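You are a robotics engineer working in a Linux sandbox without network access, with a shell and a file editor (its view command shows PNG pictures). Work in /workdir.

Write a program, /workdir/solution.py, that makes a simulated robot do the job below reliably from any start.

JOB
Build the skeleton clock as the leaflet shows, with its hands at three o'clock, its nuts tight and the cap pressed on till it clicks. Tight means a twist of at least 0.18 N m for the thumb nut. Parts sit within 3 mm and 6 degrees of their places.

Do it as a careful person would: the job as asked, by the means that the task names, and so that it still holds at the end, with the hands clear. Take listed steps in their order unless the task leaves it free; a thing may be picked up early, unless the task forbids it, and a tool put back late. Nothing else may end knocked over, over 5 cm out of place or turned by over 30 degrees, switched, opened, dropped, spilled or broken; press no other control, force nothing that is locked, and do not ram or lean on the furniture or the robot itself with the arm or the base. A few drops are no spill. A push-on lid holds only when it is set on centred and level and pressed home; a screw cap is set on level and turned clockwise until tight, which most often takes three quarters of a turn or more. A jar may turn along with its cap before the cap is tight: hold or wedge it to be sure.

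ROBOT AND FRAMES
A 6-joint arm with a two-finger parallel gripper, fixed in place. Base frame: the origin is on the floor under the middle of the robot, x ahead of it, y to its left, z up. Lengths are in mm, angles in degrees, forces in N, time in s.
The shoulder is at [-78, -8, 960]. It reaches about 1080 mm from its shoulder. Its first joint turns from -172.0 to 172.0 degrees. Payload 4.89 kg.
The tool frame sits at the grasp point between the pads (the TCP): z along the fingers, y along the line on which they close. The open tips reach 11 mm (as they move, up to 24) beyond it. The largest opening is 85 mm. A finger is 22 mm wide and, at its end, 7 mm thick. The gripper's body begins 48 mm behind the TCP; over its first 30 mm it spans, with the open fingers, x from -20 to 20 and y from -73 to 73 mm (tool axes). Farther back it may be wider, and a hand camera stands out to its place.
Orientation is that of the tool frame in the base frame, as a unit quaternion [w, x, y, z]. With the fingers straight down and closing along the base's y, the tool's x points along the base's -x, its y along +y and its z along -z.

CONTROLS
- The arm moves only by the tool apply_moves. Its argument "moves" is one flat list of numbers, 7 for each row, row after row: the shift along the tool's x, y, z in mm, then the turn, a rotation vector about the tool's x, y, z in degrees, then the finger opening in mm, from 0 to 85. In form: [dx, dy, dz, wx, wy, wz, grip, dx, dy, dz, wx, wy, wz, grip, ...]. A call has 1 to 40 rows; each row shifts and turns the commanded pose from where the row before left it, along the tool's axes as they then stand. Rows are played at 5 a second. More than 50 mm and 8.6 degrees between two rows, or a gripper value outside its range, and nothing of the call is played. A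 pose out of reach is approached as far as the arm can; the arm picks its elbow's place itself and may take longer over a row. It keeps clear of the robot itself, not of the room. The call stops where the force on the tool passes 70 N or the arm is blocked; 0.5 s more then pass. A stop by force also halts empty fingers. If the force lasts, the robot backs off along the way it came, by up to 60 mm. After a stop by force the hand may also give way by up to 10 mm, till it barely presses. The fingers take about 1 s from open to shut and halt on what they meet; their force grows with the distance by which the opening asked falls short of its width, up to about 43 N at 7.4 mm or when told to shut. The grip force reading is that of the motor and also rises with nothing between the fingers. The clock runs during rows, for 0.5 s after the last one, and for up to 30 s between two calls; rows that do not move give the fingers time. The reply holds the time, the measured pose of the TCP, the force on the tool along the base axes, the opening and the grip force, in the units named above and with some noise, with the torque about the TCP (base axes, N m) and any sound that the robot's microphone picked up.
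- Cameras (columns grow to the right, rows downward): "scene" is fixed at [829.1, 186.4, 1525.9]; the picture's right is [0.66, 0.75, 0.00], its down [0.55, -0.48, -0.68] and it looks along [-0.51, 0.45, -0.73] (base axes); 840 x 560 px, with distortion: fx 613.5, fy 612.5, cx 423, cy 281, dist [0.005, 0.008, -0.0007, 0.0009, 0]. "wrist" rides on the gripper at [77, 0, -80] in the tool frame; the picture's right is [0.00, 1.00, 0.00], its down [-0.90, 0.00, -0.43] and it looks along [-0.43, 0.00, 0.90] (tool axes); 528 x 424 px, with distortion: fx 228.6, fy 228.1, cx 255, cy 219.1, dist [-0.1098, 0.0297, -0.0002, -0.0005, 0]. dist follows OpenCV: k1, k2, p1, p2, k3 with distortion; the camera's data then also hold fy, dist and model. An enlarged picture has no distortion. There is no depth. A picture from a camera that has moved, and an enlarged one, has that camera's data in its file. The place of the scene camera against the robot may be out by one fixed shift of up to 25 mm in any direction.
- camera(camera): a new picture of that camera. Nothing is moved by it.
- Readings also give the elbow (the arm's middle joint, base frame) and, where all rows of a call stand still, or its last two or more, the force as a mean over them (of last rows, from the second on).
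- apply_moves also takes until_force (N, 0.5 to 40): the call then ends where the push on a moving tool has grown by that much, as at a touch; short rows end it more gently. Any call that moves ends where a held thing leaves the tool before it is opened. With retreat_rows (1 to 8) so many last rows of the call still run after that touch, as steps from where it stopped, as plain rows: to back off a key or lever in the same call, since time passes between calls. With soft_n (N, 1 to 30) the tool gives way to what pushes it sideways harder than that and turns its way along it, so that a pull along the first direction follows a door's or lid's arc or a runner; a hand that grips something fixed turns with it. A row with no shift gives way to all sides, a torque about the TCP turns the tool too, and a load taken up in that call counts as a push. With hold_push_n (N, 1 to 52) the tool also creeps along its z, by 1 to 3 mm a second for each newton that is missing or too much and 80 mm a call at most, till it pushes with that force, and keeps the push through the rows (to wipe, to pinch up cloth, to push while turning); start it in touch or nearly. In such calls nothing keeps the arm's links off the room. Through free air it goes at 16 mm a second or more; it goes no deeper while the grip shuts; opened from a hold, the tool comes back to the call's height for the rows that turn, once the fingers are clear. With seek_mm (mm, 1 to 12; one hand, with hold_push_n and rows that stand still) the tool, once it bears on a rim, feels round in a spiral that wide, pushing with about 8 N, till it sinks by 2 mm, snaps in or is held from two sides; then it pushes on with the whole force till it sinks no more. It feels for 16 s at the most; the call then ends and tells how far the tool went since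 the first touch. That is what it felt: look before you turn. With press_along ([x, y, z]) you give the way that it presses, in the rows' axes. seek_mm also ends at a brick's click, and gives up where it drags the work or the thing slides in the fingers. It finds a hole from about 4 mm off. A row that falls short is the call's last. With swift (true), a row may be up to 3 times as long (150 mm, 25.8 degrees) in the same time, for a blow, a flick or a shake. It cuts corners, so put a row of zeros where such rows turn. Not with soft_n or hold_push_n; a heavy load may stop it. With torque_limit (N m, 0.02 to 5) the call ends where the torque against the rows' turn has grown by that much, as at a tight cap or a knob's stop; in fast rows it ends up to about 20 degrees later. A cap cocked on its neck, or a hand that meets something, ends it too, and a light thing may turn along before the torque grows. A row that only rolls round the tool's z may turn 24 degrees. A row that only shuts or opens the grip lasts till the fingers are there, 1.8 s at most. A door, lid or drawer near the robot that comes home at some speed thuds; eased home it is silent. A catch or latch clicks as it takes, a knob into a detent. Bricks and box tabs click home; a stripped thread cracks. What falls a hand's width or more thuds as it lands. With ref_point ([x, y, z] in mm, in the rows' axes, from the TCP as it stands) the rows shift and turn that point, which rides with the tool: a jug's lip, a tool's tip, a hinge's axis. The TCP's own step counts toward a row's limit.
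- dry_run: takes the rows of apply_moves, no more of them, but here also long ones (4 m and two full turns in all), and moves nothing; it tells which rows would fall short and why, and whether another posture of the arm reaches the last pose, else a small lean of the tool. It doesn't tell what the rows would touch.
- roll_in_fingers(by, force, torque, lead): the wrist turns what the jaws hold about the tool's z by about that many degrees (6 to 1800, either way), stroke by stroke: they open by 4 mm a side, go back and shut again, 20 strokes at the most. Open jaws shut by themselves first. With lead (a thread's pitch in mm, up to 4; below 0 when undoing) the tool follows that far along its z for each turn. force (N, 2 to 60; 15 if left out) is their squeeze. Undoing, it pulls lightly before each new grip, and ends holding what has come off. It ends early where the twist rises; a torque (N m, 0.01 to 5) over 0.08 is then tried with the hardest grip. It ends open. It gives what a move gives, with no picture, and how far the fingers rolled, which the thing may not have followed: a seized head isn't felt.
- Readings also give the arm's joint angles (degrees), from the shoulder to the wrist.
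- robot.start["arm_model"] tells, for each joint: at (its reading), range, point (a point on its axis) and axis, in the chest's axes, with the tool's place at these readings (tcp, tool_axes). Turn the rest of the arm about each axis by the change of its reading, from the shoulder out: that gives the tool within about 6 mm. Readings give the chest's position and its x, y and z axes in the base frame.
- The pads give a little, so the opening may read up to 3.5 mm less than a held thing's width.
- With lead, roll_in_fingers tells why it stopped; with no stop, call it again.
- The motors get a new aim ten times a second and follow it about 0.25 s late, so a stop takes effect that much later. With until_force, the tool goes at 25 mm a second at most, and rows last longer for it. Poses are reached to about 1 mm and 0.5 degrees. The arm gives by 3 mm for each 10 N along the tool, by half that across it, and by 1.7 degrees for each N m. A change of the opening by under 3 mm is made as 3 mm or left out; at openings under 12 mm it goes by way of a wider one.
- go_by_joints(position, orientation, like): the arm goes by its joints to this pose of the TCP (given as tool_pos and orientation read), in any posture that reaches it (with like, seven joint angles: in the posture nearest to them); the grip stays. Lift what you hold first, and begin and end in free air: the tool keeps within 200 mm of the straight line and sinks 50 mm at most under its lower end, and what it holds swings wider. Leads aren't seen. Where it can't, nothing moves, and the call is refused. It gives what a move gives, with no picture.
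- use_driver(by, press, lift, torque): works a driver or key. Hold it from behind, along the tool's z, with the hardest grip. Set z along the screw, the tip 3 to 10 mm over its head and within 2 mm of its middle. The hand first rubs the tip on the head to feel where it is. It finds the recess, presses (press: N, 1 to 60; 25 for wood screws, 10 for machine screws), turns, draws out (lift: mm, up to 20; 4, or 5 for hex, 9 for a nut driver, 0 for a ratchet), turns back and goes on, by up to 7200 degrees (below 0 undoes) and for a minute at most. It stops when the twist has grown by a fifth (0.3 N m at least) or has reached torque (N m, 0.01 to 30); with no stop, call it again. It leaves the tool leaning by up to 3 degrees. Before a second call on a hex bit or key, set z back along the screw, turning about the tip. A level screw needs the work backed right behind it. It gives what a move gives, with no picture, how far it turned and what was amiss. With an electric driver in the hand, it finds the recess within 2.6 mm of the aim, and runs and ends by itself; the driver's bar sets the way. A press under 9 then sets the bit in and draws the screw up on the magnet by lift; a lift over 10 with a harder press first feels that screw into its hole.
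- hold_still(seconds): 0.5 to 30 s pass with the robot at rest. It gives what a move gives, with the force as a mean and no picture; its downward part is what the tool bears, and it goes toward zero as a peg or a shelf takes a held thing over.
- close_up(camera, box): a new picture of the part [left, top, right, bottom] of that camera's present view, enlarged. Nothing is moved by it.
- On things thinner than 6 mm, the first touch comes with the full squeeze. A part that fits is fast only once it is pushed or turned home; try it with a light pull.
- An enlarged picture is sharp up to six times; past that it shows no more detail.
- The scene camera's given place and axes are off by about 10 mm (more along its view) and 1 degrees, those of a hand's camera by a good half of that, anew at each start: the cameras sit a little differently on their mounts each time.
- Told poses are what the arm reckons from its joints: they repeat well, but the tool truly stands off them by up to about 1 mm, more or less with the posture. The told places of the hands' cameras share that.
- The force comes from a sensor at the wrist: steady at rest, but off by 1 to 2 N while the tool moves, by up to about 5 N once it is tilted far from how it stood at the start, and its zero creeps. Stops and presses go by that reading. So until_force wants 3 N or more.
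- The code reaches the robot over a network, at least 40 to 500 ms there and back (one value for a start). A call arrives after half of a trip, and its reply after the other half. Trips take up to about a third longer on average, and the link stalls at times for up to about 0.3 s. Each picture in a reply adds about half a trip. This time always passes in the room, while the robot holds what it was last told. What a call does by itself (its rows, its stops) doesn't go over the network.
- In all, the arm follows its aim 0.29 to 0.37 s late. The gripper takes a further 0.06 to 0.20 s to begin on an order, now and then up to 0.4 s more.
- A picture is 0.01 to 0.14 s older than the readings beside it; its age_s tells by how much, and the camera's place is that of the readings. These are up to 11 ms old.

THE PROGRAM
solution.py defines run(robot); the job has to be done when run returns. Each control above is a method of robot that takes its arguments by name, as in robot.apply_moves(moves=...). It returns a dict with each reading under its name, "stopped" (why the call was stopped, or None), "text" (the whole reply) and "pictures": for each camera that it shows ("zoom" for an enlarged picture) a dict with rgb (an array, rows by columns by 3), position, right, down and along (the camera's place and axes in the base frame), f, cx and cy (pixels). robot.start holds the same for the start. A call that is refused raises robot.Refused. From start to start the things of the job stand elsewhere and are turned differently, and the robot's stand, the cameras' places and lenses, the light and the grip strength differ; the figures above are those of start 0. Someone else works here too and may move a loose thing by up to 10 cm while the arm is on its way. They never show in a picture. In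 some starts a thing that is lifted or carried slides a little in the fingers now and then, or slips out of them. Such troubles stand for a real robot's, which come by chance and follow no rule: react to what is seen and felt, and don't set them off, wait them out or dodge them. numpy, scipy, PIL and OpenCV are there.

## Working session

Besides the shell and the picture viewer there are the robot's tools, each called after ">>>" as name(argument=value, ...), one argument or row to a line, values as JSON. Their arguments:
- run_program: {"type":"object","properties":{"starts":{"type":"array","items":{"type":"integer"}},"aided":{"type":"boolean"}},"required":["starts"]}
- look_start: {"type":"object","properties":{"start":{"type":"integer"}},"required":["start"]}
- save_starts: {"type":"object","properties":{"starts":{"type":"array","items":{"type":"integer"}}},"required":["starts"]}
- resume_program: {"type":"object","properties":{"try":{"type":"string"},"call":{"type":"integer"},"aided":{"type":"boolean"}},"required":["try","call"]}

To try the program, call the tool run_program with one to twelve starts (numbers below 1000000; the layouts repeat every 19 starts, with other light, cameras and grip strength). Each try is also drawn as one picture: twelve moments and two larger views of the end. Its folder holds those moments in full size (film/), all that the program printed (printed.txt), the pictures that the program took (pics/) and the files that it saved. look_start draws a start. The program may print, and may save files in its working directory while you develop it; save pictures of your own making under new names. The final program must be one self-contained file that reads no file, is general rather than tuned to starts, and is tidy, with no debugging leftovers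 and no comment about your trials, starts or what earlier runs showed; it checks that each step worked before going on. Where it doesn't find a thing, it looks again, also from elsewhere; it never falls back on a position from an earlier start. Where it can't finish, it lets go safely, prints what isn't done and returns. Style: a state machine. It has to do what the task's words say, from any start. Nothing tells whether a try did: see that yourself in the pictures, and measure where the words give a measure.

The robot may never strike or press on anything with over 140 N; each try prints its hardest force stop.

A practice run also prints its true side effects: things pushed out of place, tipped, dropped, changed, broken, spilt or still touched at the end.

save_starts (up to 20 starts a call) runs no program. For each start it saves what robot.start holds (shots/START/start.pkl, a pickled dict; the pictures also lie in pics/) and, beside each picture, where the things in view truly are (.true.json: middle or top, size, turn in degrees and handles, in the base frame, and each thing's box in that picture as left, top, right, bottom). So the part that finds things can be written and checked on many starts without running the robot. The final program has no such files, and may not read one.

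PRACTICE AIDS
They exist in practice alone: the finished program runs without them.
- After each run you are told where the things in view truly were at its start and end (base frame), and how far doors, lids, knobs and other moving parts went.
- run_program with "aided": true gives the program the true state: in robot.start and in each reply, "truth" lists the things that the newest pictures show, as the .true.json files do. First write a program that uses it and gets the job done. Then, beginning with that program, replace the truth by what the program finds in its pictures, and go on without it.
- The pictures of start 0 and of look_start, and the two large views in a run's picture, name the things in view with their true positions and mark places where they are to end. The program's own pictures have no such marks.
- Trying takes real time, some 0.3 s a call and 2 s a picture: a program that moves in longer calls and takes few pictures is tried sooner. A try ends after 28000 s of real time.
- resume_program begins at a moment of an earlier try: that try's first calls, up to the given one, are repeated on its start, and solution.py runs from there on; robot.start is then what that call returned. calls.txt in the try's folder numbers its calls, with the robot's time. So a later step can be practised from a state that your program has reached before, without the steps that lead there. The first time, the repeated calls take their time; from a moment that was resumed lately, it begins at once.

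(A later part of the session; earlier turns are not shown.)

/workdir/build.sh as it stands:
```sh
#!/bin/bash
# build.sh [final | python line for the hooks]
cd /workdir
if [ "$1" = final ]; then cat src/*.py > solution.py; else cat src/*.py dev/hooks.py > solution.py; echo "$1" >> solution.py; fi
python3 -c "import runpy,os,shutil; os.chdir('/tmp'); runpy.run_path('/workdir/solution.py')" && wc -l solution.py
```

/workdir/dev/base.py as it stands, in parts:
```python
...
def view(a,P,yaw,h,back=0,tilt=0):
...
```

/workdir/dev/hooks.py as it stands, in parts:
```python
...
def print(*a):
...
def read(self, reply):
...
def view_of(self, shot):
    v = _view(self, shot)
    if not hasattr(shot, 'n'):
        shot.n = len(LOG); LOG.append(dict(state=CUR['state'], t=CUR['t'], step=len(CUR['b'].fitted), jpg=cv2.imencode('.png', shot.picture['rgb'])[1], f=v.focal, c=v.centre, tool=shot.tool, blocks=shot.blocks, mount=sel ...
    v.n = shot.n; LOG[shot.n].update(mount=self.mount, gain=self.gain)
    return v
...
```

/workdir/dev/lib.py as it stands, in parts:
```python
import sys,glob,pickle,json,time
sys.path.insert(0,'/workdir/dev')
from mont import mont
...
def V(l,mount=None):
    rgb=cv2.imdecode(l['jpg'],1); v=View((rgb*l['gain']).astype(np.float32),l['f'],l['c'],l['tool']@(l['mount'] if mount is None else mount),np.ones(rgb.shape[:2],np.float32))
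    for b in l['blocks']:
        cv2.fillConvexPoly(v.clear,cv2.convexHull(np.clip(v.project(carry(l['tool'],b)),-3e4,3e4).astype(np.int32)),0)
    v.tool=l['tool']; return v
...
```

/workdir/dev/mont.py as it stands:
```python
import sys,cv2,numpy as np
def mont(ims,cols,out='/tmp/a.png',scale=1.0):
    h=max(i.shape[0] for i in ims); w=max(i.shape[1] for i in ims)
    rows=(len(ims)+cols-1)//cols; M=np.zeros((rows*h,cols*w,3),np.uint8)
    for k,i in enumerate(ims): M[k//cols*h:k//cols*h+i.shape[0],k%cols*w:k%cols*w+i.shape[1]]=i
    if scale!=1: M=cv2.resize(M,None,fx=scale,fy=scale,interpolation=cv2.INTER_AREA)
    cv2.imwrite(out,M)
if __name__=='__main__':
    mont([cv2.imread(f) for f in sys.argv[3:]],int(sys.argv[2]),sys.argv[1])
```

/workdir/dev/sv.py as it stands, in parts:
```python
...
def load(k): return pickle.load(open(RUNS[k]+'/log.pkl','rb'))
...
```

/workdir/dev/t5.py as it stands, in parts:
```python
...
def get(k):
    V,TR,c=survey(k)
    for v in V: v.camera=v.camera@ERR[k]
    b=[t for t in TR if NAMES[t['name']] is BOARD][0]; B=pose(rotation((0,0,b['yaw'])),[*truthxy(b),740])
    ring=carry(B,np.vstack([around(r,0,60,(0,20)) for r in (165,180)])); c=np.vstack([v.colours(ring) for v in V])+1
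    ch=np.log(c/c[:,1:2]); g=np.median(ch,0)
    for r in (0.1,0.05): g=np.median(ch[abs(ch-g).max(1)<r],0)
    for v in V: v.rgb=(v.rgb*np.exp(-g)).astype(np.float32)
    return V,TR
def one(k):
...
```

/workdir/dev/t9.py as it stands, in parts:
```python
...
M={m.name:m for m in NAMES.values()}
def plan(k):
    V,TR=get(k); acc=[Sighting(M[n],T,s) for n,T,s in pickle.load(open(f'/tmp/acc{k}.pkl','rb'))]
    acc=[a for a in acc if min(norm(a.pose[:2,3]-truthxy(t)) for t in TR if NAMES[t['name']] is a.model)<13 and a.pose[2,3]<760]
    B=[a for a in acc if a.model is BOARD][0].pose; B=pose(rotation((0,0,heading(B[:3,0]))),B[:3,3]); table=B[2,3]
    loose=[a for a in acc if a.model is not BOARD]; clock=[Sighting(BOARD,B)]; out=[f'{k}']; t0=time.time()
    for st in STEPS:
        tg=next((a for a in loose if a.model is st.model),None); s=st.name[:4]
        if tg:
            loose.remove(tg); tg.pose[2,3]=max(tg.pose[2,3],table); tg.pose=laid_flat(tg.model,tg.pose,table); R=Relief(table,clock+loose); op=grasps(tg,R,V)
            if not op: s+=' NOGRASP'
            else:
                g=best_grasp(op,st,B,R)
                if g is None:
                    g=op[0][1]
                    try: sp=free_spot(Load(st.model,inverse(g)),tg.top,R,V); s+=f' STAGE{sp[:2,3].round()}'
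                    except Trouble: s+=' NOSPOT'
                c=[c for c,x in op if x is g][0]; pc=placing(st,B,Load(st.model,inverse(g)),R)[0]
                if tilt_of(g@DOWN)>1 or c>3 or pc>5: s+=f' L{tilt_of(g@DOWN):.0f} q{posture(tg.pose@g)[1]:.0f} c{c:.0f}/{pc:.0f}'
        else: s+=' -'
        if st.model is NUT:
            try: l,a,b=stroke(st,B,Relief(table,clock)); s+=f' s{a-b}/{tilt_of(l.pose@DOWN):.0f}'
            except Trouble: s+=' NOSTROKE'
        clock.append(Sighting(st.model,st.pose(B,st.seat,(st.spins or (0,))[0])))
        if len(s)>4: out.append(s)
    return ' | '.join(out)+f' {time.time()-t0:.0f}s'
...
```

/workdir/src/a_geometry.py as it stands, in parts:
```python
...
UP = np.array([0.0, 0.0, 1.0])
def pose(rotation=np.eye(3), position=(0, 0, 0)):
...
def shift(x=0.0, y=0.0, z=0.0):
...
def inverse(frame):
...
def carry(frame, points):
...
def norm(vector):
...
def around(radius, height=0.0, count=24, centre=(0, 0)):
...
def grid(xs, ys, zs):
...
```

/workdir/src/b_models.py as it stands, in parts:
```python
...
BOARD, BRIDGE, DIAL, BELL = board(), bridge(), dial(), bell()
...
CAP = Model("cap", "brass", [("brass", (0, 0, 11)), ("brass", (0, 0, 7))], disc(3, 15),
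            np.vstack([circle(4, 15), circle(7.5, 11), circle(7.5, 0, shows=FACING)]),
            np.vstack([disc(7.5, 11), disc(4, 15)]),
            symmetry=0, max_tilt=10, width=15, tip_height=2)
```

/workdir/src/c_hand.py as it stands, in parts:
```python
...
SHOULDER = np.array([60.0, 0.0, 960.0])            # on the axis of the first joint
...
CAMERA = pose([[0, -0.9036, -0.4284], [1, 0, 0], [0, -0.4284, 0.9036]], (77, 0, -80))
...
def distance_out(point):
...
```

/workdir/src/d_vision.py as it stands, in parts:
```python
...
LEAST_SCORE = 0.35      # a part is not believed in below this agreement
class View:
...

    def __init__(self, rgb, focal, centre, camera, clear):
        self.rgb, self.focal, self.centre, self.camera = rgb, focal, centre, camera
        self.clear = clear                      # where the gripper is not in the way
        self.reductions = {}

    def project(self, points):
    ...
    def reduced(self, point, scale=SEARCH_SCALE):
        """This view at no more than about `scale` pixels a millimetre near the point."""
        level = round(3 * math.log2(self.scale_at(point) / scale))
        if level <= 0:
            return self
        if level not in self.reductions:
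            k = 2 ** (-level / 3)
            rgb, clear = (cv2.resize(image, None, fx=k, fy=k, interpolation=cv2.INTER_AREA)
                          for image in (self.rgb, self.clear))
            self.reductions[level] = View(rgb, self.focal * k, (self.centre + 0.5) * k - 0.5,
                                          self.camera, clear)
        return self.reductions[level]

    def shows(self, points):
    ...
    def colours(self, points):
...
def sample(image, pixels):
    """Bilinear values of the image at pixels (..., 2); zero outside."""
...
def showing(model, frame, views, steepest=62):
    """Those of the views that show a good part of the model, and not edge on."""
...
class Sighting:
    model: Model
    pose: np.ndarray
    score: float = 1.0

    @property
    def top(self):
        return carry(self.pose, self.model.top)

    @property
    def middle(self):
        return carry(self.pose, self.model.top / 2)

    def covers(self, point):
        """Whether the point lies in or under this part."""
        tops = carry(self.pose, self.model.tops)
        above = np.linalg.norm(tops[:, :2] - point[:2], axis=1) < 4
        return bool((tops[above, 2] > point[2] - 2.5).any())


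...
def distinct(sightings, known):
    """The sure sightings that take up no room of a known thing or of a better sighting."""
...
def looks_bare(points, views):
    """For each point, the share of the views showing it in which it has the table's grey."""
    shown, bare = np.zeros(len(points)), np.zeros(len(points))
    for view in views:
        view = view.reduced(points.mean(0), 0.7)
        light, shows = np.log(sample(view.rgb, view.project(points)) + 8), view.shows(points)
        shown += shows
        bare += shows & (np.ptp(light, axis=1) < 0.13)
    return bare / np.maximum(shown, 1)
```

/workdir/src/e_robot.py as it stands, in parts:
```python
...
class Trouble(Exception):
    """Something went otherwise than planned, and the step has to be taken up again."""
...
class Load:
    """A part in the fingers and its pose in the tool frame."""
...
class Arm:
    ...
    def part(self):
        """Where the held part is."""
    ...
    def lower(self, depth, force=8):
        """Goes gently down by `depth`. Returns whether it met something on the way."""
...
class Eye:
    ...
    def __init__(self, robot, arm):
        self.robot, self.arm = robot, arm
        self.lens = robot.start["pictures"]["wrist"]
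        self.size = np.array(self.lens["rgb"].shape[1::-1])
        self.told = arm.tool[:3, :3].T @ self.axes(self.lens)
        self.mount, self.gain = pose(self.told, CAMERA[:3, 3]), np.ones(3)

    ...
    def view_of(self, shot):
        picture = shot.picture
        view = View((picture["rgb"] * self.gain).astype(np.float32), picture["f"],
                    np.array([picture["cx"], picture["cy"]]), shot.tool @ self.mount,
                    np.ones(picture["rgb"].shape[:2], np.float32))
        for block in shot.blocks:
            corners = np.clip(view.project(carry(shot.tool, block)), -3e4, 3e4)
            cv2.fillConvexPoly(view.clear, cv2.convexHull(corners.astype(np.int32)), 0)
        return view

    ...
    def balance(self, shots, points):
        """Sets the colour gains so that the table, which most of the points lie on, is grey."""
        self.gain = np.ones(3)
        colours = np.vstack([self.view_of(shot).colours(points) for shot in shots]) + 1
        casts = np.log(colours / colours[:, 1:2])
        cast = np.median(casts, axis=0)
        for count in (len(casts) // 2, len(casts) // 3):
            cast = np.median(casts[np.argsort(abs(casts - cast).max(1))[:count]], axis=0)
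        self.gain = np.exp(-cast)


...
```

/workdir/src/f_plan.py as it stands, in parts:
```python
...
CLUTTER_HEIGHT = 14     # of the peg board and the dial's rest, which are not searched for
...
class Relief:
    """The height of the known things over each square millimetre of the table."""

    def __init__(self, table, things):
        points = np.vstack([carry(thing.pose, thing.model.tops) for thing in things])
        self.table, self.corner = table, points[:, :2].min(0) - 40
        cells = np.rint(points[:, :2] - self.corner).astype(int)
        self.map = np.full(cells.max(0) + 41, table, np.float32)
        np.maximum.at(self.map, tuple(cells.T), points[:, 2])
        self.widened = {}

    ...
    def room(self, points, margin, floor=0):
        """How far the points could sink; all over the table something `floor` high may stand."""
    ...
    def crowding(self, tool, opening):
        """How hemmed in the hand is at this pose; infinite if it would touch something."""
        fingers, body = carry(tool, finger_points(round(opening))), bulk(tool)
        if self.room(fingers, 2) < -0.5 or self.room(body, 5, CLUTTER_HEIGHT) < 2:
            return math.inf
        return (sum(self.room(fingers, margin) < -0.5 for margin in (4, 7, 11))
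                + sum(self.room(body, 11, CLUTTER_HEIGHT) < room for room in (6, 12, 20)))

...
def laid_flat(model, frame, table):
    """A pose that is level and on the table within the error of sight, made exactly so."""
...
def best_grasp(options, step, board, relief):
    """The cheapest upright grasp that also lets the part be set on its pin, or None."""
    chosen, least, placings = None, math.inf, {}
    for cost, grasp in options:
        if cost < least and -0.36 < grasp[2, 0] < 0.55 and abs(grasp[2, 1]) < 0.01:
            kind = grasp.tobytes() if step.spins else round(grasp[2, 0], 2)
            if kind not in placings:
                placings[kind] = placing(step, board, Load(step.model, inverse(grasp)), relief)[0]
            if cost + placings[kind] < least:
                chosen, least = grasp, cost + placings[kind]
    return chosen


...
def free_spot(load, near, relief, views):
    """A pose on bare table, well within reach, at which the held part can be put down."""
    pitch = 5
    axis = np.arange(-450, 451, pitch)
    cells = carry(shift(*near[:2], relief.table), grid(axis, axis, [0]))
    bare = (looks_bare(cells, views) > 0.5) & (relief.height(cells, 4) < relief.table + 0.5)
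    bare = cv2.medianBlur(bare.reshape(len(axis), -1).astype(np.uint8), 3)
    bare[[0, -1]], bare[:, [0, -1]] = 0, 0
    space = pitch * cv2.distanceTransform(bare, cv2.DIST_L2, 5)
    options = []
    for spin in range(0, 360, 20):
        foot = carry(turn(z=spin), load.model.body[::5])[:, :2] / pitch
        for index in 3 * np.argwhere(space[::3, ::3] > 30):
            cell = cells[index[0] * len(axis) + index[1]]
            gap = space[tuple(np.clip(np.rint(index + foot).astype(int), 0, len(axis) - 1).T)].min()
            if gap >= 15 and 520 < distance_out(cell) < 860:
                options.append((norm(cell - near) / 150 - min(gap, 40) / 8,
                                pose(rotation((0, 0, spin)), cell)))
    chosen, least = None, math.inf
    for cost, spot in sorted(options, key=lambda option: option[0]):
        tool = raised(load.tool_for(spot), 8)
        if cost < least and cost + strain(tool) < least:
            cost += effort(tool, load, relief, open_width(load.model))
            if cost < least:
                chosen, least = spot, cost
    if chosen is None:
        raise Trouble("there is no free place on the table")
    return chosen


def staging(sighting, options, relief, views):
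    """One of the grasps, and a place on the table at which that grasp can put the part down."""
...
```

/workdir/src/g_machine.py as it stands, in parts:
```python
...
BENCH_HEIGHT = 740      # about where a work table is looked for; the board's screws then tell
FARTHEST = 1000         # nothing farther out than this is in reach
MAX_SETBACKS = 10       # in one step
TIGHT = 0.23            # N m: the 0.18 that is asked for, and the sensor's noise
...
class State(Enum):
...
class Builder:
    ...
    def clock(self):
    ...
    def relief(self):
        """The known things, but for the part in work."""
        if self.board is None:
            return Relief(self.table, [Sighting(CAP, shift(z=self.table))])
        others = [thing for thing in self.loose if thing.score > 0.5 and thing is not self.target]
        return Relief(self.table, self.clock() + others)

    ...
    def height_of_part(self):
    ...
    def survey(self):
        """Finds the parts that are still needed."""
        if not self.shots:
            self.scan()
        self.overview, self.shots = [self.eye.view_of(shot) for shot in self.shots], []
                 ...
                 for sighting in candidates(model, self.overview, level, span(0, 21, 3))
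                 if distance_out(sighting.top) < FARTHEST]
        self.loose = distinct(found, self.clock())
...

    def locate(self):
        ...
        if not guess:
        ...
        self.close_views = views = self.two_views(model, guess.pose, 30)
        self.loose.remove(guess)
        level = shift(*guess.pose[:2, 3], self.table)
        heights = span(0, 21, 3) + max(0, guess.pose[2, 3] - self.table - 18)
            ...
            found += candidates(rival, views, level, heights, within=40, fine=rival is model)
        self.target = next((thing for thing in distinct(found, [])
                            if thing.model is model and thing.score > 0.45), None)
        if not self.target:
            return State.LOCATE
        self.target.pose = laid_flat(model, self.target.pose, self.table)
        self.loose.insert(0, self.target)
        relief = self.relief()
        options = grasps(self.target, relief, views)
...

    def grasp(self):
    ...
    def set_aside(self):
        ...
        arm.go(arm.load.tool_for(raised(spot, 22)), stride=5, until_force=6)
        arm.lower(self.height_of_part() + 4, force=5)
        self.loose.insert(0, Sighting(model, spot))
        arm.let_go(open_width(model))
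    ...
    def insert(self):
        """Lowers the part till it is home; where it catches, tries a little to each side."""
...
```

View /tmp/a.png

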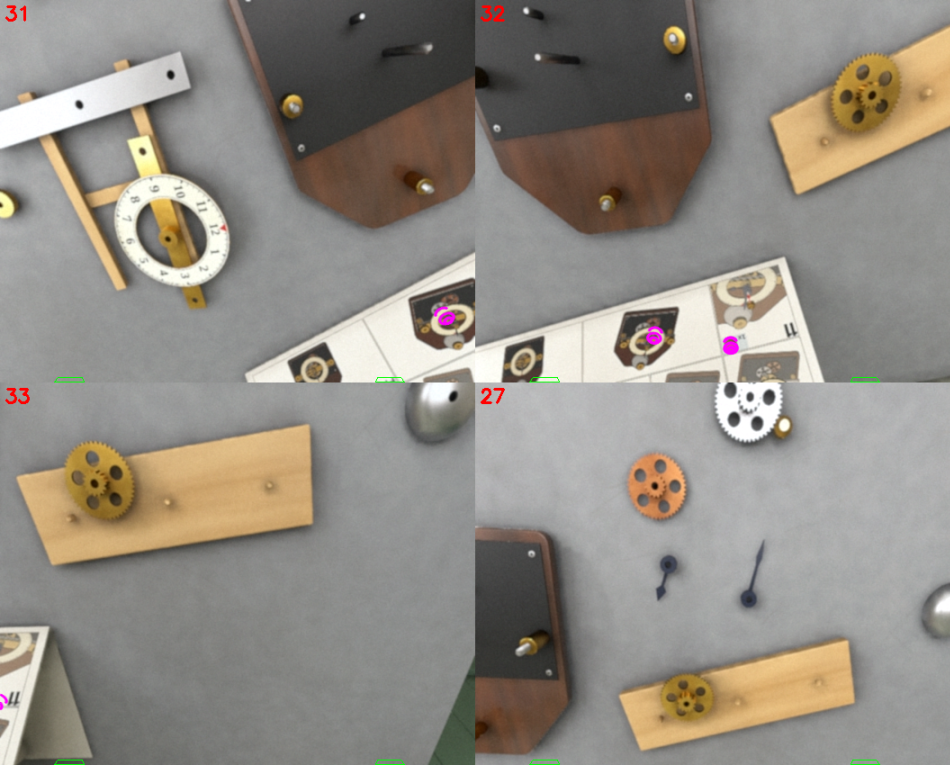

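```bash
cd /workdir; cat > dev/ed.py <<'E'
import os; os.chdir('/workdir')
F={k[0]:'src/'+k for k in os.listdir('src')}; F['h']='dev/hooks.py'
def sub(f,a,b):
    f=F.get(f,f); s=open(f).read(); assert s.count(a)==1,(f,a[:60],s.count(a)); open(f,'w').write(s.replace(a,b))
E
cd dev; python3 - <<'E'
from ed import *
sub('d','''    def __init__(self, rgb, focal, centre, camera, clear):
        self.rgb, self.focal, self.centre, self.camera = rgb, focal, centre, camera
        self.clear = clear                      # where the gripper is not in the way
''','''    def __init__(self, rgb, focal, centre, camera, clear, grey=128):
        self.rgb, self.focal, self.centre, self.camera = rgb, focal, centre, camera
        self.clear = clear                      # where the gripper is not in the way
        self.grey = grey                        # the brightness of the bare table
''')
sub('d',"self.camera, clear)\n        return self.reductions","self.camera, clear, self.grey)\n        return self.reductions")
sub('d','''        bare += shows & (np.ptp(light, axis=1) < 0.13)
''','''        brightness = np.exp(light[:, 1]) / (view.grey + 8)
        bare += shows & (np.ptp(light, axis=1) < 0.13) & (brightness > 0.55) & (brightness < 1.35)
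''')
s=open(F['d']).read()+'''


def stands_free(sighting, views):
    """Whether there is bare table beside it, as there is not beside a figure in the leaflet."""
    ring = sighting.pose[:3, 3] + around(sighting.model.radius + 18)
    return looks_bare(ring, showing(sighting.model, sighting.pose, views) or views).mean() > 0.15
'''
open(F['d'],'w').write(s.replace('\n\n\n\ndef stands','\n\n\ndef stands'))
sub('e',"self.mount, self.gain = pose(self.told, CAMERA[:3, 3]), np.ones(3)","self.mount, self.gain, self.grey = pose(self.told, CAMERA[:3, 3]), np.ones(3), 128")
sub('e','np.ones(picture["rgb"].shape[:2], np.float32))','np.ones(picture["rgb"].shape[:2], np.float32), self.grey)')
sub('e',"self.gain = np.exp(-cast)","self.gain, self.grey = np.exp(-cast), np.median(colours[:, 1])")
sub('f','''    def __init__(self, table, things):
        points = np.vstack([carry(thing.pose, thing.model.tops) for thing in things])
        self.table, self.corner = table, points[:, :2].min(0) - 40
''','''    def __init__(self, table, points, clutter=CLUTTER_HEIGHT):
        self.table, self.points, self.clutter = table, points, clutter
        self.corner = points[:, :2].min(0) - 40
''')
sub('f',"self.room(body, 5, CLUTTER_HEIGHT)","self.room(body, 5, self.clutter)")
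sub('f',"self.room(body, 11, CLUTTER_HEIGHT)","self.room(body, 11, self.clutter)")
sub('f','''    space = pitch * cv2.distanceTransform(bare, cv2.DIST_L2, 5)
''','''    space = pitch * cv2.distanceTransform(bare, cv2.DIST_L2, 5)
    taken = cells[bare.ravel() == 0] + CLUTTER_HEIGHT * UP
    relief = Relief(relief.table, np.vstack([relief.points, taken]), clutter=0)
''')
sub('d','''    def covers(self, point):
        """Whether the point lies in or under this part."""
        tops = carry(self.pose, self.model.tops)
''','''    @property
    def tops(self):
        return carry(self.pose, self.model.tops)

    def covers(self, point):
        """Whether the point lies in or under this part."""
        tops = self.tops
''')
sub('g',"Relief(self.table, [Sighting(CAP, shift(z=self.table))])","Relief(self.table, self.table * UP[None])")
sub('g',"Relief(self.table, self.clock() + others)","Relief(self.table, np.vstack([thing.tops for thing in self.clock() + others]))")
sub('g',"FARTHEST = 1000         # nothing farther out than this is in reach\n","")
sub('g',"if distance_out(sighting.top) < FARTHEST]","if sighting.score > LEAST_SCORE and stands_free(sighting, self.overview)]")
sub('g','''        self.loose.remove(guess)
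        level''','''        level''')
sub('g','''        self.target = next((thing for thing in distinct(found, [])
                            if thing.model is model and thing.score > 0.45), None)
        if not self.target:
            return State.LOCATE
        self.target.pose = laid_flat(model, self.target.pose, self.table)
        self.loose.insert(0, self.target)
''','''        found = [thing for thing in distinct(found, []) if thing.score > 0.45]
        farther = [thing for thing in self.loose if norm((thing.top - guess.top)[:2]) > 20]
        self.loose = found + distinct(farther, found)
        self.target = next((thing for thing in found if thing.model is model), None)
        if not self.target:
            return State.LOCATE
        self.target.pose = laid_flat(model, self.target.pose, self.table)
''')
sub('h',"mount=self.mount, gain=self.gain))\n","mount=self.mount, gain=self.gain, grey=self.grey))\n")
sub('h',"update(mount=self.mount, gain=self.gain)","update(mount=self.mount, gain=self.gain, grey=self.grey)")
sub('dev/lib.py',"np.ones(rgb.shape[:2],np.float32))\n    for b in l","np.ones(rgb.shape[:2],np.float32),l.get('grey',128))\n    for b in l")
s=open('dev/t9.py').read().replace("Relief(table,clock+loose)","Relief(table,np.vstack([t.tops for t in clock+loose]))").replace("Relief(table,clock)","Relief(table,np.vstack([t.tops for t in clock]))").replace("""g=op[0][1]
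                    try: sp=free_spot(Load(st.model,inverse(g)),tg.top,R,V);""","""g=op[0][1]
                    try: g,sp=staging(tg,op,R,V);""").replace("    B=[a","    acc=[a for i,a in enumerate(acc) if not any(o.model is a.model and norm(o.top-a.top)<22 for o in acc[:i])]\n    B=[a")
open('dev/t9.py','w').write(s)
sub('dev/t5.py',"    return V,TR","    for v in V: v.grey=np.median(c[:,1])\n    return V,TR")
E
cd ..; ./build.sh; cd dev;  OMP_NUM_THREADS=1 python3 t9.py 0 3 6 10 12 17 18
```

```text
1856 solution.py
0 | copp L8 q2 c2/2 | brid STAGE[558. 686.] L14 q70 c7/inf | dial L0 q29 c0/6 | left s230/0 | righ s230/0 | bell - s230/0 13s
3 | copp L8 q-4 c2/2 | dial NOSPOT L50 q150 c16/5 | left s240/0 | righ s240/0 | bell L8 q-4 c2/0 | bell s240/0 | minu L0 q-44 c0/5 13s
6 | dial L32 q160 c24/3 | left L8 q2 c2/0 s140/8 | righ s230/0 | bell s210/0 | minu L0 q22 c0/7 15s
10 | copp L8 q1 c2/2 | brid L8 q30 c2/2 | dial STAGE[665. 554.] L44 q145 c14/inf | left s230/0 | righ s230/0 | bell L14 q-4 c3/1 | bell L20 q1 c4/3 s80/20 15s
12 | copp L8 q-4 c2/2 | dial STAGE[708. 215.] L44 q139 c14/8 | left s240/0 | righ s240/0 | bell - | bell L8 q4 c2/1 s130/14 | minu L0 q-43 c0/5 13s
17 | copp L8 q-9 c2/4 | stee L8 q-3 c2/3 | dial STAGE[270. 623.] L38 q135 c12/inf | left L14 q2 c3/0 s120/14 | righ s240/0 | bell s240/0 15s
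18 | copp L8 q1 c2/2 | dial NOSPOT L50 q167 c28/inf | left s240/0 | righ s240/0 | bell - | bell s240/0 11s
```

```bash
cd /workdir/dev; cat > t13.py <<'E'
from t9 import *
ims=[]
for k in (3,18):
    V,TR=get(k); acc=[Sighting(M[n],T,s) for n,T,s in pickle.load(open(f'/tmp/acc{k}.pkl','rb'))]
    a=[a for a in acc if a.model is DIAL][0]; B=[a for a in acc if a.model is BOARD][0]
    axis=np.arange(-600,601,5); cells=carry(shift(*B.pose[:2,3],739.7),grid(axis,axis,[0]))
    col=np.zeros((len(cells),3))
    for v in V:
        s=v.shows(cells); col[s]=sample(v.rgb,v.project(cells))[s]
    b=looks_bare(cells,V)>0.5; im=col.copy(); im[b,1]+=50; d=np.linalg.norm(cells[:,:2]-SHOULDER[:2],axis=1); im[(abs(d-520)<3)|(abs(d-860)<3)]=255
    ims.append(cv2.resize(np.clip(im.reshape(len(axis),-1,3)[:,:,::-1],0,255).astype(np.uint8),None,fx=2,fy=2)); print(len(V),V[0].grey)
mont(ims,2,scale=1)
E
OMP_NUM_THREADS=1 python3 t13.py
```

```text
9 146.05176
9 137.0
```

View /tmp/a.png

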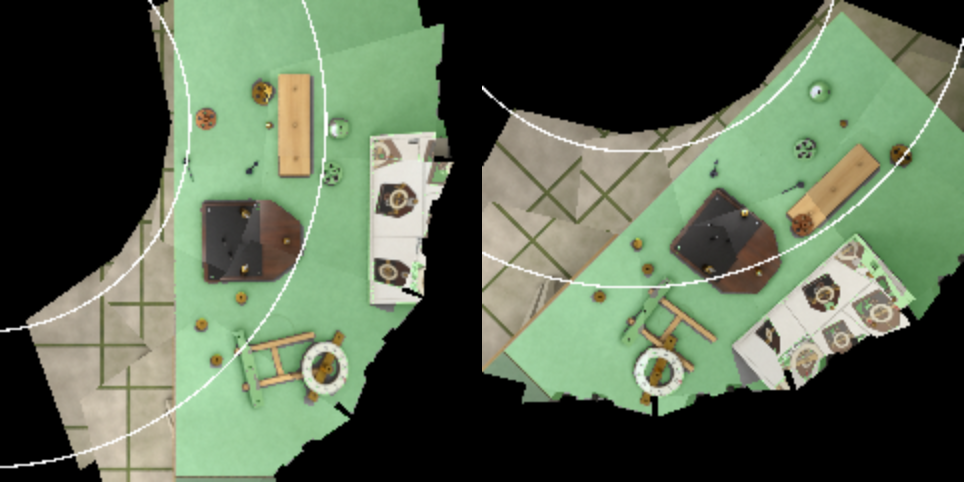

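```bash
cd /workdir/dev; python3 - <<'E'
from ed import *
sub('f',"-0.36 < grasp[2, 0] < 0.55 and","grasp[2, 0] > -0.36 and")
sub('f','''    axis = np.arange(-450, 451, pitch)
    cells = carry(shift(*near[:2], relief.table), grid(axis, axis, [0]))
''','''    axis = np.arange(-1000, 1001, pitch)
    cells = carry(shift(*SHOULDER[:2], relief.table), grid(axis, axis, [0]))
''')
sub('f','''    bare[[0, -1]], bare[:, [0, -1]] = 0, 0
''','''    bare[[0, -1]], bare[:, [0, -1]] = 0, 0
    patches = cv2.connectedComponents(bare, connectivity=4)[1]
    bare = (patches == np.bincount(patches[bare > 0], minlength=2).argmax()) * bare
''')
sub('g','''        arm.lower(self.height_of_part() + 4, force=5)
''','''        if not arm.lower(self.height_of_part() + 7, force=5):
            raise Trouble(f"the {model.name} does not come to rest on the table")
''')
E
cd ..; ./build.sh; cd dev;  OMP_NUM_THREADS=1 python3 t9.py 0 3 12 18
```

```text
1859 solution.py
0 | copp L8 q2 c2/2 | brid STAGE[560. 695.] L14 q70 c7/inf | dial L0 q29 c0/6 | left s230/0 | righ s230/0 | bell - s230/0 13s
3 | copp L8 q-4 c2/2 | dial L50 q138 c17/3 | left s240/0 | righ s240/0 | bell L8 q-4 c2/0 | bell s240/0 | minu L0 q-44 c0/5 10s
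12 | copp L8 q-4 c2/2 | dial L50 q127 c15/6 | left s240/0 | righ s240/0 | bell - | bell L8 q4 c2/1 s130/14 | minu L0 q-43 c0/5 11s
18 | copp L8 q1 c2/2 | dial STAGE[590. 335.] L50 q167 c28/inf | left s240/0 | righ s240/0 | bell - | bell s240/0 12s
```

>>> run_program(
  starts=[7,1],
)

```text
start 7: the program ran to its end; ended at 1207 s after 535 calls; force stops 0; side effects: none; picture: runs/020_start7/film.png
truly, at the start (base frame, mm): clock backboard middle [360.0, 737.0, 790.0], turned -7.0 degrees; copper gear middle [145.0, 600.0, 748.0], turned -110.0 degrees; steel gear middle [62.0, 546.0, 751.0], turned -31.0 degrees; brass gear middle [136.0, 797.0, 769.0], turned -82.0 degrees; steel bridge middle [591.0, 608.0, 755.0], turned -17.0 degrees; clock dial middle [599.0, 744.0, 758.0], turned 71.0 degrees; hour hand middle [148.0, 679.0, 745.0], turned -25.0 degrees; minute hand middle [60.0, 681.0, 745.0], turned 162.0 degrees; clock bell middle [-139.0, 732.0, 750.0], turned 124.0 degrees; thumb nut middle [386.0, 561.0, 747.0], turned 170.0 degrees; thumb nut middle [562.0, 518.0, 747.0], turned -66.0 degrees; thumb nut middle [722.0, 627.0, 747.0], turned -176.0 degrees; brass cap middle [34.0, 565.0, 747.0], turned 154.0 degrees
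truly, at the end (base frame, mm): clock backboard middle [360.0, 736.0, 790.0], turned -7.0 degrees; copper gear middle [337.0, 669.0, 767.0], turned -164.0 degrees; steel gear middle [371.0, 679.0, 770.0], turned -43.0 degrees; brass gear middle [357.0, 712.0, 774.0], turned -91.0 degrees; steel bridge middle [357.0, 712.0, 794.0], turned -7.0 degrees; clock dial middle [357.0, 712.0, 804.0], turned -7.0 degrees; hour hand middle [372.0, 710.0, 816.0], turned -98.0 degrees; minute hand middle [360.0, 736.0, 826.0], turned -7.0 degrees; clock bell middle [370.0, 819.0, 781.0], turned 90.0 degrees; thumb nut middle [275.0, 723.0, 807.0], turned -142.0 degrees; thumb nut middle [439.0, 702.0, 807.0], turned -6.0 degrees; thumb nut middle [371.0, 819.0, 799.0], turned -109.0 degrees; brass cap middle [357.0, 712.0, 839.0], turned 133.0 degrees; leaflet middle [426.0, 1043.0, 873.0], turned 3.0 degrees; dial rest middle [615.0, 684.0, 746.0], turned -17.0 degrees; peg board middle [83.0, 810.0, 752.0], turned 10.0 degrees
553 GRASP: the thumb nut is no longer where it lay
end 1207 s, real 1165 s, 154 pics, steps 12

start 1: the program ran to its end; ended at 1227 s after 520 calls; force stops 0; side effects: none; picture: runs/020_start1/film.png
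truly, at the start (base frame, mm): clock backboard middle [740.0, 366.0, 790.0], turned -37.0 degrees; copper gear middle [571.0, 472.0, 748.0], turned 47.0 degrees; steel gear middle [670.0, 532.0, 765.0], turned -128.0 degrees; brass gear middle [638.0, 640.0, 756.0], turned 79.0 degrees; steel bridge middle [877.0, 153.0, 755.0], turned -41.0 degrees; clock dial middle [993.0, 245.0, 757.0], turned -123.0 degrees; hour hand middle [538.0, 394.0, 745.0], turned -95.0 degrees; minute hand middle [503.0, 327.0, 745.0], turned -32.0 degrees; clock bell middle [374.0, 559.0, 750.0], turned -67.0 degrees; thumb nut middle [657.0, 169.0, 747.0], turned 65.0 degrees; thumb nut middle [769.0, 164.0, 747.0], turned 117.0 degrees; thumb nut middle [848.0, 104.0, 747.0], turned 146.0 degrees; brass cap middle [470.0, 539.0, 747.0], turned 78.0 degrees
truly, at the end (base frame, mm): clock backboard middle [740.0, 366.0, 790.0], turned -37.0 degrees; copper gear middle [687.0, 319.0, 767.0], turned 95.0 degrees; steel gear middle [721.0, 311.0, 770.0], turned -85.0 degrees; brass gear middle [725.0, 347.0, 774.0], turned 41.0 degrees; steel bridge middle [725.0, 347.0, 794.0], turned -37.0 degrees; clock dial middle [725.0, 347.0, 804.0], turned -37.0 degrees; hour hand middle [737.0, 337.0, 816.0], turned -128.0 degrees; minute hand middle [740.0, 366.0, 826.0], turned -37.0 degrees; clock bell middle [791.0, 433.0, 781.0], turned -91.0 degrees; thumb nut middle [791.0, 433.0, 799.0], turned 129.0 degrees; thumb nut middle [792.0, 297.0, 807.0], turned 160.0 degrees; thumb nut middle [659.0, 397.0, 807.0], turned -161.0 degrees; brass cap middle [725.0, 347.0, 839.0], turned 112.0 degrees; dial rest middle [930.0, 213.0, 746.0], turned -41.0 degrees; leaflet middle [907.0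, 625.0, 873.0], turned -50.0 degrees; peg board middle [585.0, 622.0, 752.0], turned -53.0 degrees
end 1227 s, real 1222 s, 130 pics, steps 12
```

```bash
cd /workdir; grep -v "grasp       z\|run_down    z\| -- \|locate\|target\|done" runs/020_start7/notes.txt | cut -c1-175 | awk 'NR<=32 || /insert|on pin|in hand|press|start_th|tighten/' | head -150
```

```text
   93.0 calibrat   board n 44 moved [-0.57  3.45  6.48] -0.15 miss 0.14 max 0.47
   93.0 calibrat   board n 44 moved [-0.57  3.45  6.48] -0.15 miss 0.14 max 0.47
   93.0 calibrat mount [ 77.27   0.62 -83.9 ] [-0.5   0.07  0.24] board [356.87 712.93 740.63] tilt 0.0 yaw -7.0 gain [1.   1.   1.06]
   93.0 survey      thumb nut [385.73 561.33 739.2 ] tilt 3.1 yaw 0.0 0.82
   93.0 survey      thumb nut [561.31 517.83 739.19] tilt 1.6 yaw 0.0 0.80
   93.0 survey      steel gear [ 61.42 545.81 740.22] tilt 1.3 yaw 5.7 0.80
   93.0 survey      copper gear [144.54 599.91 739.83] tilt 0.7 yaw -1.7 0.78
   93.0 survey      thumb nut [722.51 628.06 739.31] tilt 1.6 yaw 0.0 0.76
   93.0 survey      minute hand [ 66.32 703.96 739.27] tilt 0.2 yaw 162.4 0.74
   93.0 survey      hour hand [141.74 665.43 739.88] tilt 1.4 yaw -24.8 0.74
   93.0 survey      brass gear [136.19 796.68 753.9 ] tilt 1.1 yaw 26.3 0.71
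   93.0 survey      dial [597.13 744.49 750.99] tilt 12.7 yaw 70.9 0.69
   93.0 survey      cap [ 33.26 564.54 739.7 ] tilt 0.9 yaw -0.0 0.68
   93.0 survey      bell [-139.59  731.63  739.99] tilt 0.6 yaw -0.0 0.67
   93.0 survey      bridge [590.88 608.34 751.18] tilt 3.3 yaw -17.4 0.67
  126.8 align      board n 3 moved [-0.24  0.23  0.  ] 0.03 miss 0.06 max 0.08
  126.8 align      in hand pic 28 d [ 0.22  0.21 -0.03] rot [ 0.14 -0.05  0.04] score 0.54
  134.9 insert      z 49.9 F [ 0.5 -0.9  0.6] Tz 0.03 w 14.4 part [-0.21 -0.07 18.99] tilt 0.3 yaw -48.0 stopped in row 13: the force on the tool changed by as much as was ask
  145.2 verify     board n 4 moved [ 0.2  -0.38  0.  ] -0.04 miss 0.06 max 0.07
  145.2 verify     on pin [-0.33  0.31 18.4 ] tilt 0.1 yaw -47.9 0.74
  169.2 align      board n 3 moved [0.04 0.06 0.  ] 0.00 miss 0.05 max 0.08
  169.2 align      in hand pic 36 d [ 0.15  0.15 -0.02] rot [ 0.17  0.02 -0.39] score 0.57
  179.3 insert      z 57.7 F [ 0.  -1.2  0.2] Tz 0.02 w 14.0 part [-0.49  0.37 18.99] tilt 0.3 yaw 0.6 stopped in row 17: the force on the tool changed by as much as was ask 
  187.1 verify     board n 4 moved [-0.2 -0.1  0. ] 0.01 miss 0.11 max 0.19
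  187.1 verify     on pin [-0.1   0.69 18.63] tilt 0.2 yaw 0.7 0.68
  206.4 align      board n 4 moved [0.17 0.13 0.  ] -0.01 miss 0.06 max 0.10
  206.4 align      in hand pic 44 d [-0.03  0.14 -0.  ] rot [ 0.21 -0.01 -0.09] score 0.56
  218.9 insert      z 65.9 F [ 0.4 -0.9 -0.8] Tz 0.02 w 14.4 part [-0.04 -0.26 22.4 ] tilt 0.3 yaw 24.8  
  220.2 insert      z 62.1 F [-0.1 -2.5  3.3] Tz 0.02 w 14.4 part [-0.22 -0.01 18.6 ] tilt 0.4 yaw 24.8  
  228.7 verify     board n 4 moved [ 0.74 -0.11  0.  ] -0.01 miss 0.05 max 0.08
  228.7 verify     on pin [-0.51  0.28 19.3 ] tilt 0.5 yaw 24.4 0.58
  249.9 align      board n 2 moved [-0.76  0.26  0.  ] 0.01 miss 0.09 max 0.09
  249.9 align      in hand pic 52 d [ 0.13  0.21 -0.  ] rot [0.01 0.1  0.08] score 0.63
  259.9 insert      z 72.1 F [-0.5 -3.1  2.9] Tz 0.01 w 26.0 part [ 0.69 -0.1  51.04] tilt 0.1 yaw -0.1  
  269.6 verify     on pin [ 0.32  0.09 51.92] tilt 4.3 yaw 180.0 0.53
  291.7 align      in hand pic 60 d [1.05 0.27 0.14] rot [ 0.07  0.16 -0.41] score 0.71
  302.2 insert      z 74.3 F [-0.2 -0.2 -3.3] Tz -0.02 w 26.4 part [-0.17  0.01 51.24] tilt 0.3 yaw -179.8 stopped in row 28: the force on the tool changed by as much as was a
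  310.4 verify     on pin [-0.09  0.08 51.01] tilt 4.9 yaw -180.0 0.54
  335.0 align      in hand pic 68 d [-0.14  0.07  0.02] rot [ 0.05  0.02 -0.06] score 0.66
  344.6 insert      z 85.7 F [ 0.1 -2.1  3.8] Tz 0.04 w 19.6 part [ 0.29 -0.46 56.43] tilt 0.1 yaw -0.5  
  354.0 verify     on pin [ 0.62 -0.26 56.52] tilt 0.0 yaw 0.0 0.65
  373.1 align      in hand pic 76 d [0.38 0.29 0.  ] rot [-0.1  -0.07  0.  ] score 0.66
  378.4 insert      z 94.9 F [ 0.6 -2.1 -0.1] Tz 0.0 w 25.2 part [-0.12  0.07 66.  ] tilt 0.0 yaw 71.9 stopped in row 5: the force on the tool changed by as much as was aske 
  382.7 start_th    z 94.6 F [ 1.7  2.3 -1.5] Tz 0.02 w 25.2 part [ 0.07  0.46 65.7 ] tilt 0.2 yaw -28.1  
  383.6 start_th    z 94.6 F [ 0.9 -0.3 -8.2] Tz -0.03 w 25.2 part [ 0.06  0.56 65.7 ] tilt 0.2 yaw -28.1  
  384.5 start_th    z 94.6 F [ 0.1 -2.  -2.2] Tz -0.04 w 25.2 part [ 0.06  0.56 65.7 ] tilt 0.2 yaw -27.9  
  386.0 start_th    z 94.6 F [ 0.7 -1.1 -0.3] Tz -0.02 w 35.2   
  524.8 tighten     z 87.4 F [ 0.4 -2.6  0.1] Tz 0.03 w 24.8   
  526.1 tighten     z 87.4 F [-0.4 -2.3  0.2] Tz 0.18 w 24.8   
  527.4 tighten     z 87.4 F [ 1.   0.  -0.8] Tz 0.23 w 24.8   
  528.7 tighten     z 87.4 F [ 0.7 -1.  -0.5] Tz 0.26 w 24.8   
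  530.0 tighten     z 87.4 F [ 0.   0.3 -1. ] Tz 0.3 w 24.8   
  531.3 tighten     z 87.4 F [ 0.4 -1.1 -0.7] Tz 0.27 w 25.2   
  540.1 verify     on pin [-0.13  0.32 59.7 ] tilt 0.1 yaw 71.9 0.57
  560.9 verify     on pin None
  634.9 align      in hand pic 103 d [-0.18  0.25  0.  ] rot [ 0.03 -0.5   0.  ] score 0.69
  639.2 insert      z 94.1 F [ 0.3 -0.6  0.3] Tz 0.0 w 25.2 part [ 0.04 -0.29 66.1 ] tilt 0.2 yaw 72.1 stopped in row 5: the force on the tool changed by as much as was aske 
  643.5 start_th    z 93.8 F [ 3.  -5.5 -0.1] Tz 0.03 w 25.2 part [ 0.2   0.19 65.8 ] tilt 0.2 yaw -27.9  
  644.4 start_th    z 93.8 F [ 4.1 -4.4 -6. ] Tz 0.02 w 25.2 part [ 0.2   0.19 65.8 ] tilt 0.2 yaw -27.9  
  645.3 start_th    z 93.8 F [ 2.9 -5.7 -0.2] Tz 0.02 w 25.2 part [ 0.1   0.18 65.8 ] tilt 0.2 yaw -27.9  
  647.0 start_th    z 93.8 F [ 0.1 -1.  -0.6] Tz 0.01 w 35.2   
  793.6 tighten     z 87.7 F [ 0.3  3.7 -1. ] Tz 0.01 w 24.4   
  794.9 tighten     z 87.7 F [-0.2  4.7 -1.1] Tz 0.2 w 24.4   
  796.2 tighten     z 87.7 F [ 1.1  4.  -0.8] Tz 0.19 w 24.4   
  797.5 tighten     z 87.7 F [ 1.1  1.5 -0.7] Tz 0.24 w 24.8   
  798.8 tighten     z 87.7 F [ 1.5  0.9 -0.4] Tz 0.29 w 24.8   
  800.2 tighten     z 87.6 F [-0.7  3.  -0.6] Tz 0.29 w 24.8   
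  809.8 verify     on pin [ 0.16  0.73 59.4 ] tilt 2.0 yaw 72.3 0.57
  836.5 align      in hand pic 111 d [-1.52  0.19  2.12] rot [-0.31  2.57  0.  ] score 0.41
  843.5 insert      z 64.1 F [ 0.8 -0.7 -0.1] Tz 0.01 w 55.2 part [ 0.2  -0.18 42.25] tilt 0.0 yaw -23.6 stopped in row 14: the force on the tool changed by as much as was ask
  843.5 insert     in hand pic 112 d [-1.19  0.05  1.75] rot [ 0.37 -6.37  0.  ] score 0.49
  844.7 insert      z 67.2 F [ 0.7 -1.  -2. ] Tz -0.01 w 55.2 part [ 0.45  1.09 43.66] tilt 6.5 yaw -23.5  
  845.6 insert      z 65.9 F [ 0.5 -1.8 -2. ] Tz -0.02 w 55.2 part [ 0.36 -0.07 42.12] tilt 0.4 yaw -23.7  
  847.4 insert      z 64.1 F [ 0.3 -1.2 -0.9] Tz -0.02 w 55.2 part [ 0.34  0.67 40.32] tilt 0.3 yaw -23.7 stopped in row 6: the force on the tool changed by as much as was ask
  847.4 insert     in hand pic 113 d [-0.07 -0.02 -0.17] rot [ 0.29 -3.42  0.03] score 0.47
  849.4 insert      z 68.3 F [ 0.4 -1.4 -1.4] Tz -0.02 w 55.2 part [ 1.35 -0.54 44.69] tilt 3.2 yaw -23.7  
  850.4 insert      z 65.5 F [ 0.9 -1.5 -1.1] Tz -0.03 w 55.2 part [ 0.12  1.7  41.88] tilt 0.2 yaw -23.6  
  853.3 insert      z 52.0 F [ 0.5 -1.5  1.6] Tz -0.02 w 55.2 part [ 0.2   1.43 28.38] tilt 0.3 yaw -23.7  
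  853.3 insert     in hand pic 114 d [-2.18 -0.01  0.26] rot [-0.93 12.17 -0.02] score 0.57
  861.2 verify     on pin [-0.7  -0.39 30.86] tilt 1.3 yaw -23.6 0.58
  884.3 align      in hand pic 122 d [-0.56  0.23  0.08] rot [ 0.01 -0.47  0.  ] score 0.78
  889.0 insert      z 87.6 F [-2.1 -0.7  0.5] Tz 0.0 w 25.2 part [ 0.26 -0.46 57.76] tilt 0.4 yaw 84.0  
  889.0 insert     in hand pic 123 d [-0.21  0.04  0.03] rot [ 0.01 -0.59  0.01] score 0.73
  893.5 start_th    z 87.0 F [-3.4 -2.8  0.1] Tz 0.05 w 25.2 part [ 0.74  0.12 57.16] tilt 0.5 yaw -15.8  
  894.4 start_th    z 87.0 F [-3.  -2.3 -4.4] Tz 0.03 w 25.2 part [ 0.73  0.22 57.16] tilt 0.5 yaw -15.8  
  895.3 start_th    z 87.0 F [-3.7 -2.9  1.1] Tz 0.03 w 25.2 part [ 0.73  0.22 57.16] tilt 0.5 yaw -15.8  
  897.0 start_th    z 87.0 F [ 1.  -1.4  0. ] Tz 0.02 w 35.2   
 1040.0 tighten     z 80.6 F [ 0.1 -3.2 -1.3] Tz -0.02 w 25.2   
 1041.3 tighten     z 80.5 F [-0.3 -4.6  0.6] Tz 0.19 w 25.2   
 1042.6 tighten     z 80.7 F [ 1.1 -5.6 -0.3] Tz 0.16 w 25.2   
 1043.9 tighten     z 80.6 F [-1.  -4.5  0.3] Tz 0.12 w 25.2   
 1045.2 tighten     z 80.6 F [ 1.4 -5.6  0. ] Tz 0.05 w 24.8   
 1046.5 tighten     z 80.6 F [-0.8 -5.   0.7] Tz 0.16 w 24.4   
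 1047.8 tighten     z 80.5 F [-0.2 -5.1 -0.6] Tz 0.24 w 24.8   
 1049.1 tighten     z 80.4 F [-0.7 -4.9 -0.3] Tz 0.28 w 24.8   
 1050.3 tighten     z 80.3 F [-1.2 -4.9  0.5] Tz 0.32 w 24.8   
 1060.0 verify     on pin [ 0.3   0.21 51.47] tilt 0.9 yaw 84.0 0.62
 1083.5 align      in hand pic 131 d [ 0.38  0.26 -0.  ] rot [-0.04 -0.05 -0.41] score 0.57
 1091.1 insert      z 98.4 F [-0.2 -3.   5.5] Tz 0.03 w 15.6 part [-0.27  0.21 71.  ] tilt 0.4 yaw -90.0  
 1098.7 verify     on pin [-0.22  0.63 70.61] tilt 0.5 yaw -91.2 0.48
 1122.8 align      in hand pic 139 d [0.22 0.17 0.  ] rot [ 0.07  0.01 -0.12] score 0.50
 1129.7 insert      z 108.4 F [-0.4 -2.6  5.9] Tz -0.01 w 15.6 part [-0.   -0.06 81.  ] tilt 0.3 yaw -0.2  
 1138.8 verify     on pin [ 0.39 -0.11 80.79] tilt 0.2 yaw 0.3 0.47
 1161.5 align      in hand pic 147 d [-0.43  0.27 -0.  ] rot [-0.02  0.23  0.01] score 0.37
 1166.8 insert      z 118.4 F [-0.1 -1.8  2.7] Tz 0.0 w 14.8 part [-0.18  0.28 92.5 ] tilt 0.2 yaw -11.8  
 1173.5 verify     on pin [-0.09  0.37 92.66] tilt 0.1 yaw -11.8 0.44
 1176.2 press       z 152.8 F [ 0.6 -1.  -1.1] Tz -0.01 w 85.2   
 1178.3 press       z 152.7 F [ 0.1 -1.1 -0.9] Tz -0.03 w 0.0   
 1179.6 press       z 137.7 F [ 0.8 -1.3 -1.1] Tz 0.0 w 0.0   
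 1180.5 press       z 138.7 F [ 0.   0.3 -0.2] Tz 0.0 w 0.0   
 1181.4 press       z 137.8 F [ 0.1 -1.  -0.8] Tz -0.02 w 0.0   
 1183.1 press       z 131.8 F [-0.4 -2.1  4.2] Tz 0.03 w 0.0   
 1184.0 press       z 131.8 F [-0.4 -2.9  6.8] Tz 0.02 w 0.0   
 1184.9 press       z 131.7 F [-0.4 -1.6 10.2] Tz 0.01 w 0.0   
 1185.8 press       z 131.6 F [-1.9 -4.6 14.3] Tz 0.02 w 0.0   
 1186.7 press       z 131.6 F [-1.3 -3.1 17.5] Tz 0.02 w 0.0   
 1187.6 press       z 131.5 F [-2.5 -5.6 22.1] Tz 0.02 w 0.0   
 1188.5 press       z 130.6 F [-2.1 -5.1 22.6] Tz 0.03 w 0.0   {'heard': 'snap'}
 1189.4 press       z 130.6 F [-3.2 -7.4 28.3] Tz 0.03 w 0.0   
 1190.3 press       z 130.6 F [-3.6 -8.6 32. ] Tz 0.03 w 0.0   
 1191.2 press       z 130.5 F [-4.1 -9.6 36. ] Tz 0.03 w 0.0   
 1192.0 press       z 130.5 F [ -4.5 -10.2  39.5] Tz 0.03 w 0.0   
 1193.0 press       z 130.5 F [ -4.9 -11.3  43.4] Tz 0.03 w 0.0   
 1193.8 press       z 130.5 F [ -5.2 -11.8  47.2] Tz 0.03 w 0.0   
 1194.7 press       z 130.5 F [ -5.7 -12.7  50.7] Tz 0.03 w 0.0   
 1195.6 press       z 130.5 F [ -6.3 -13.4  54.3] Tz 0.04 w 0.0   
 1196.6 press       z 130.5 F [ -6.9 -14.1  58.5] Tz 0.03 w 0.0   
 1198.5 press       z 152.6 F [ 0.4 -1.5 -0.8] Tz -0.03 w 0.0   
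 1204.3 verify     on pin [ 0.04  0.18 91.46] tilt 0.3 yaw -0.0 0.43
```

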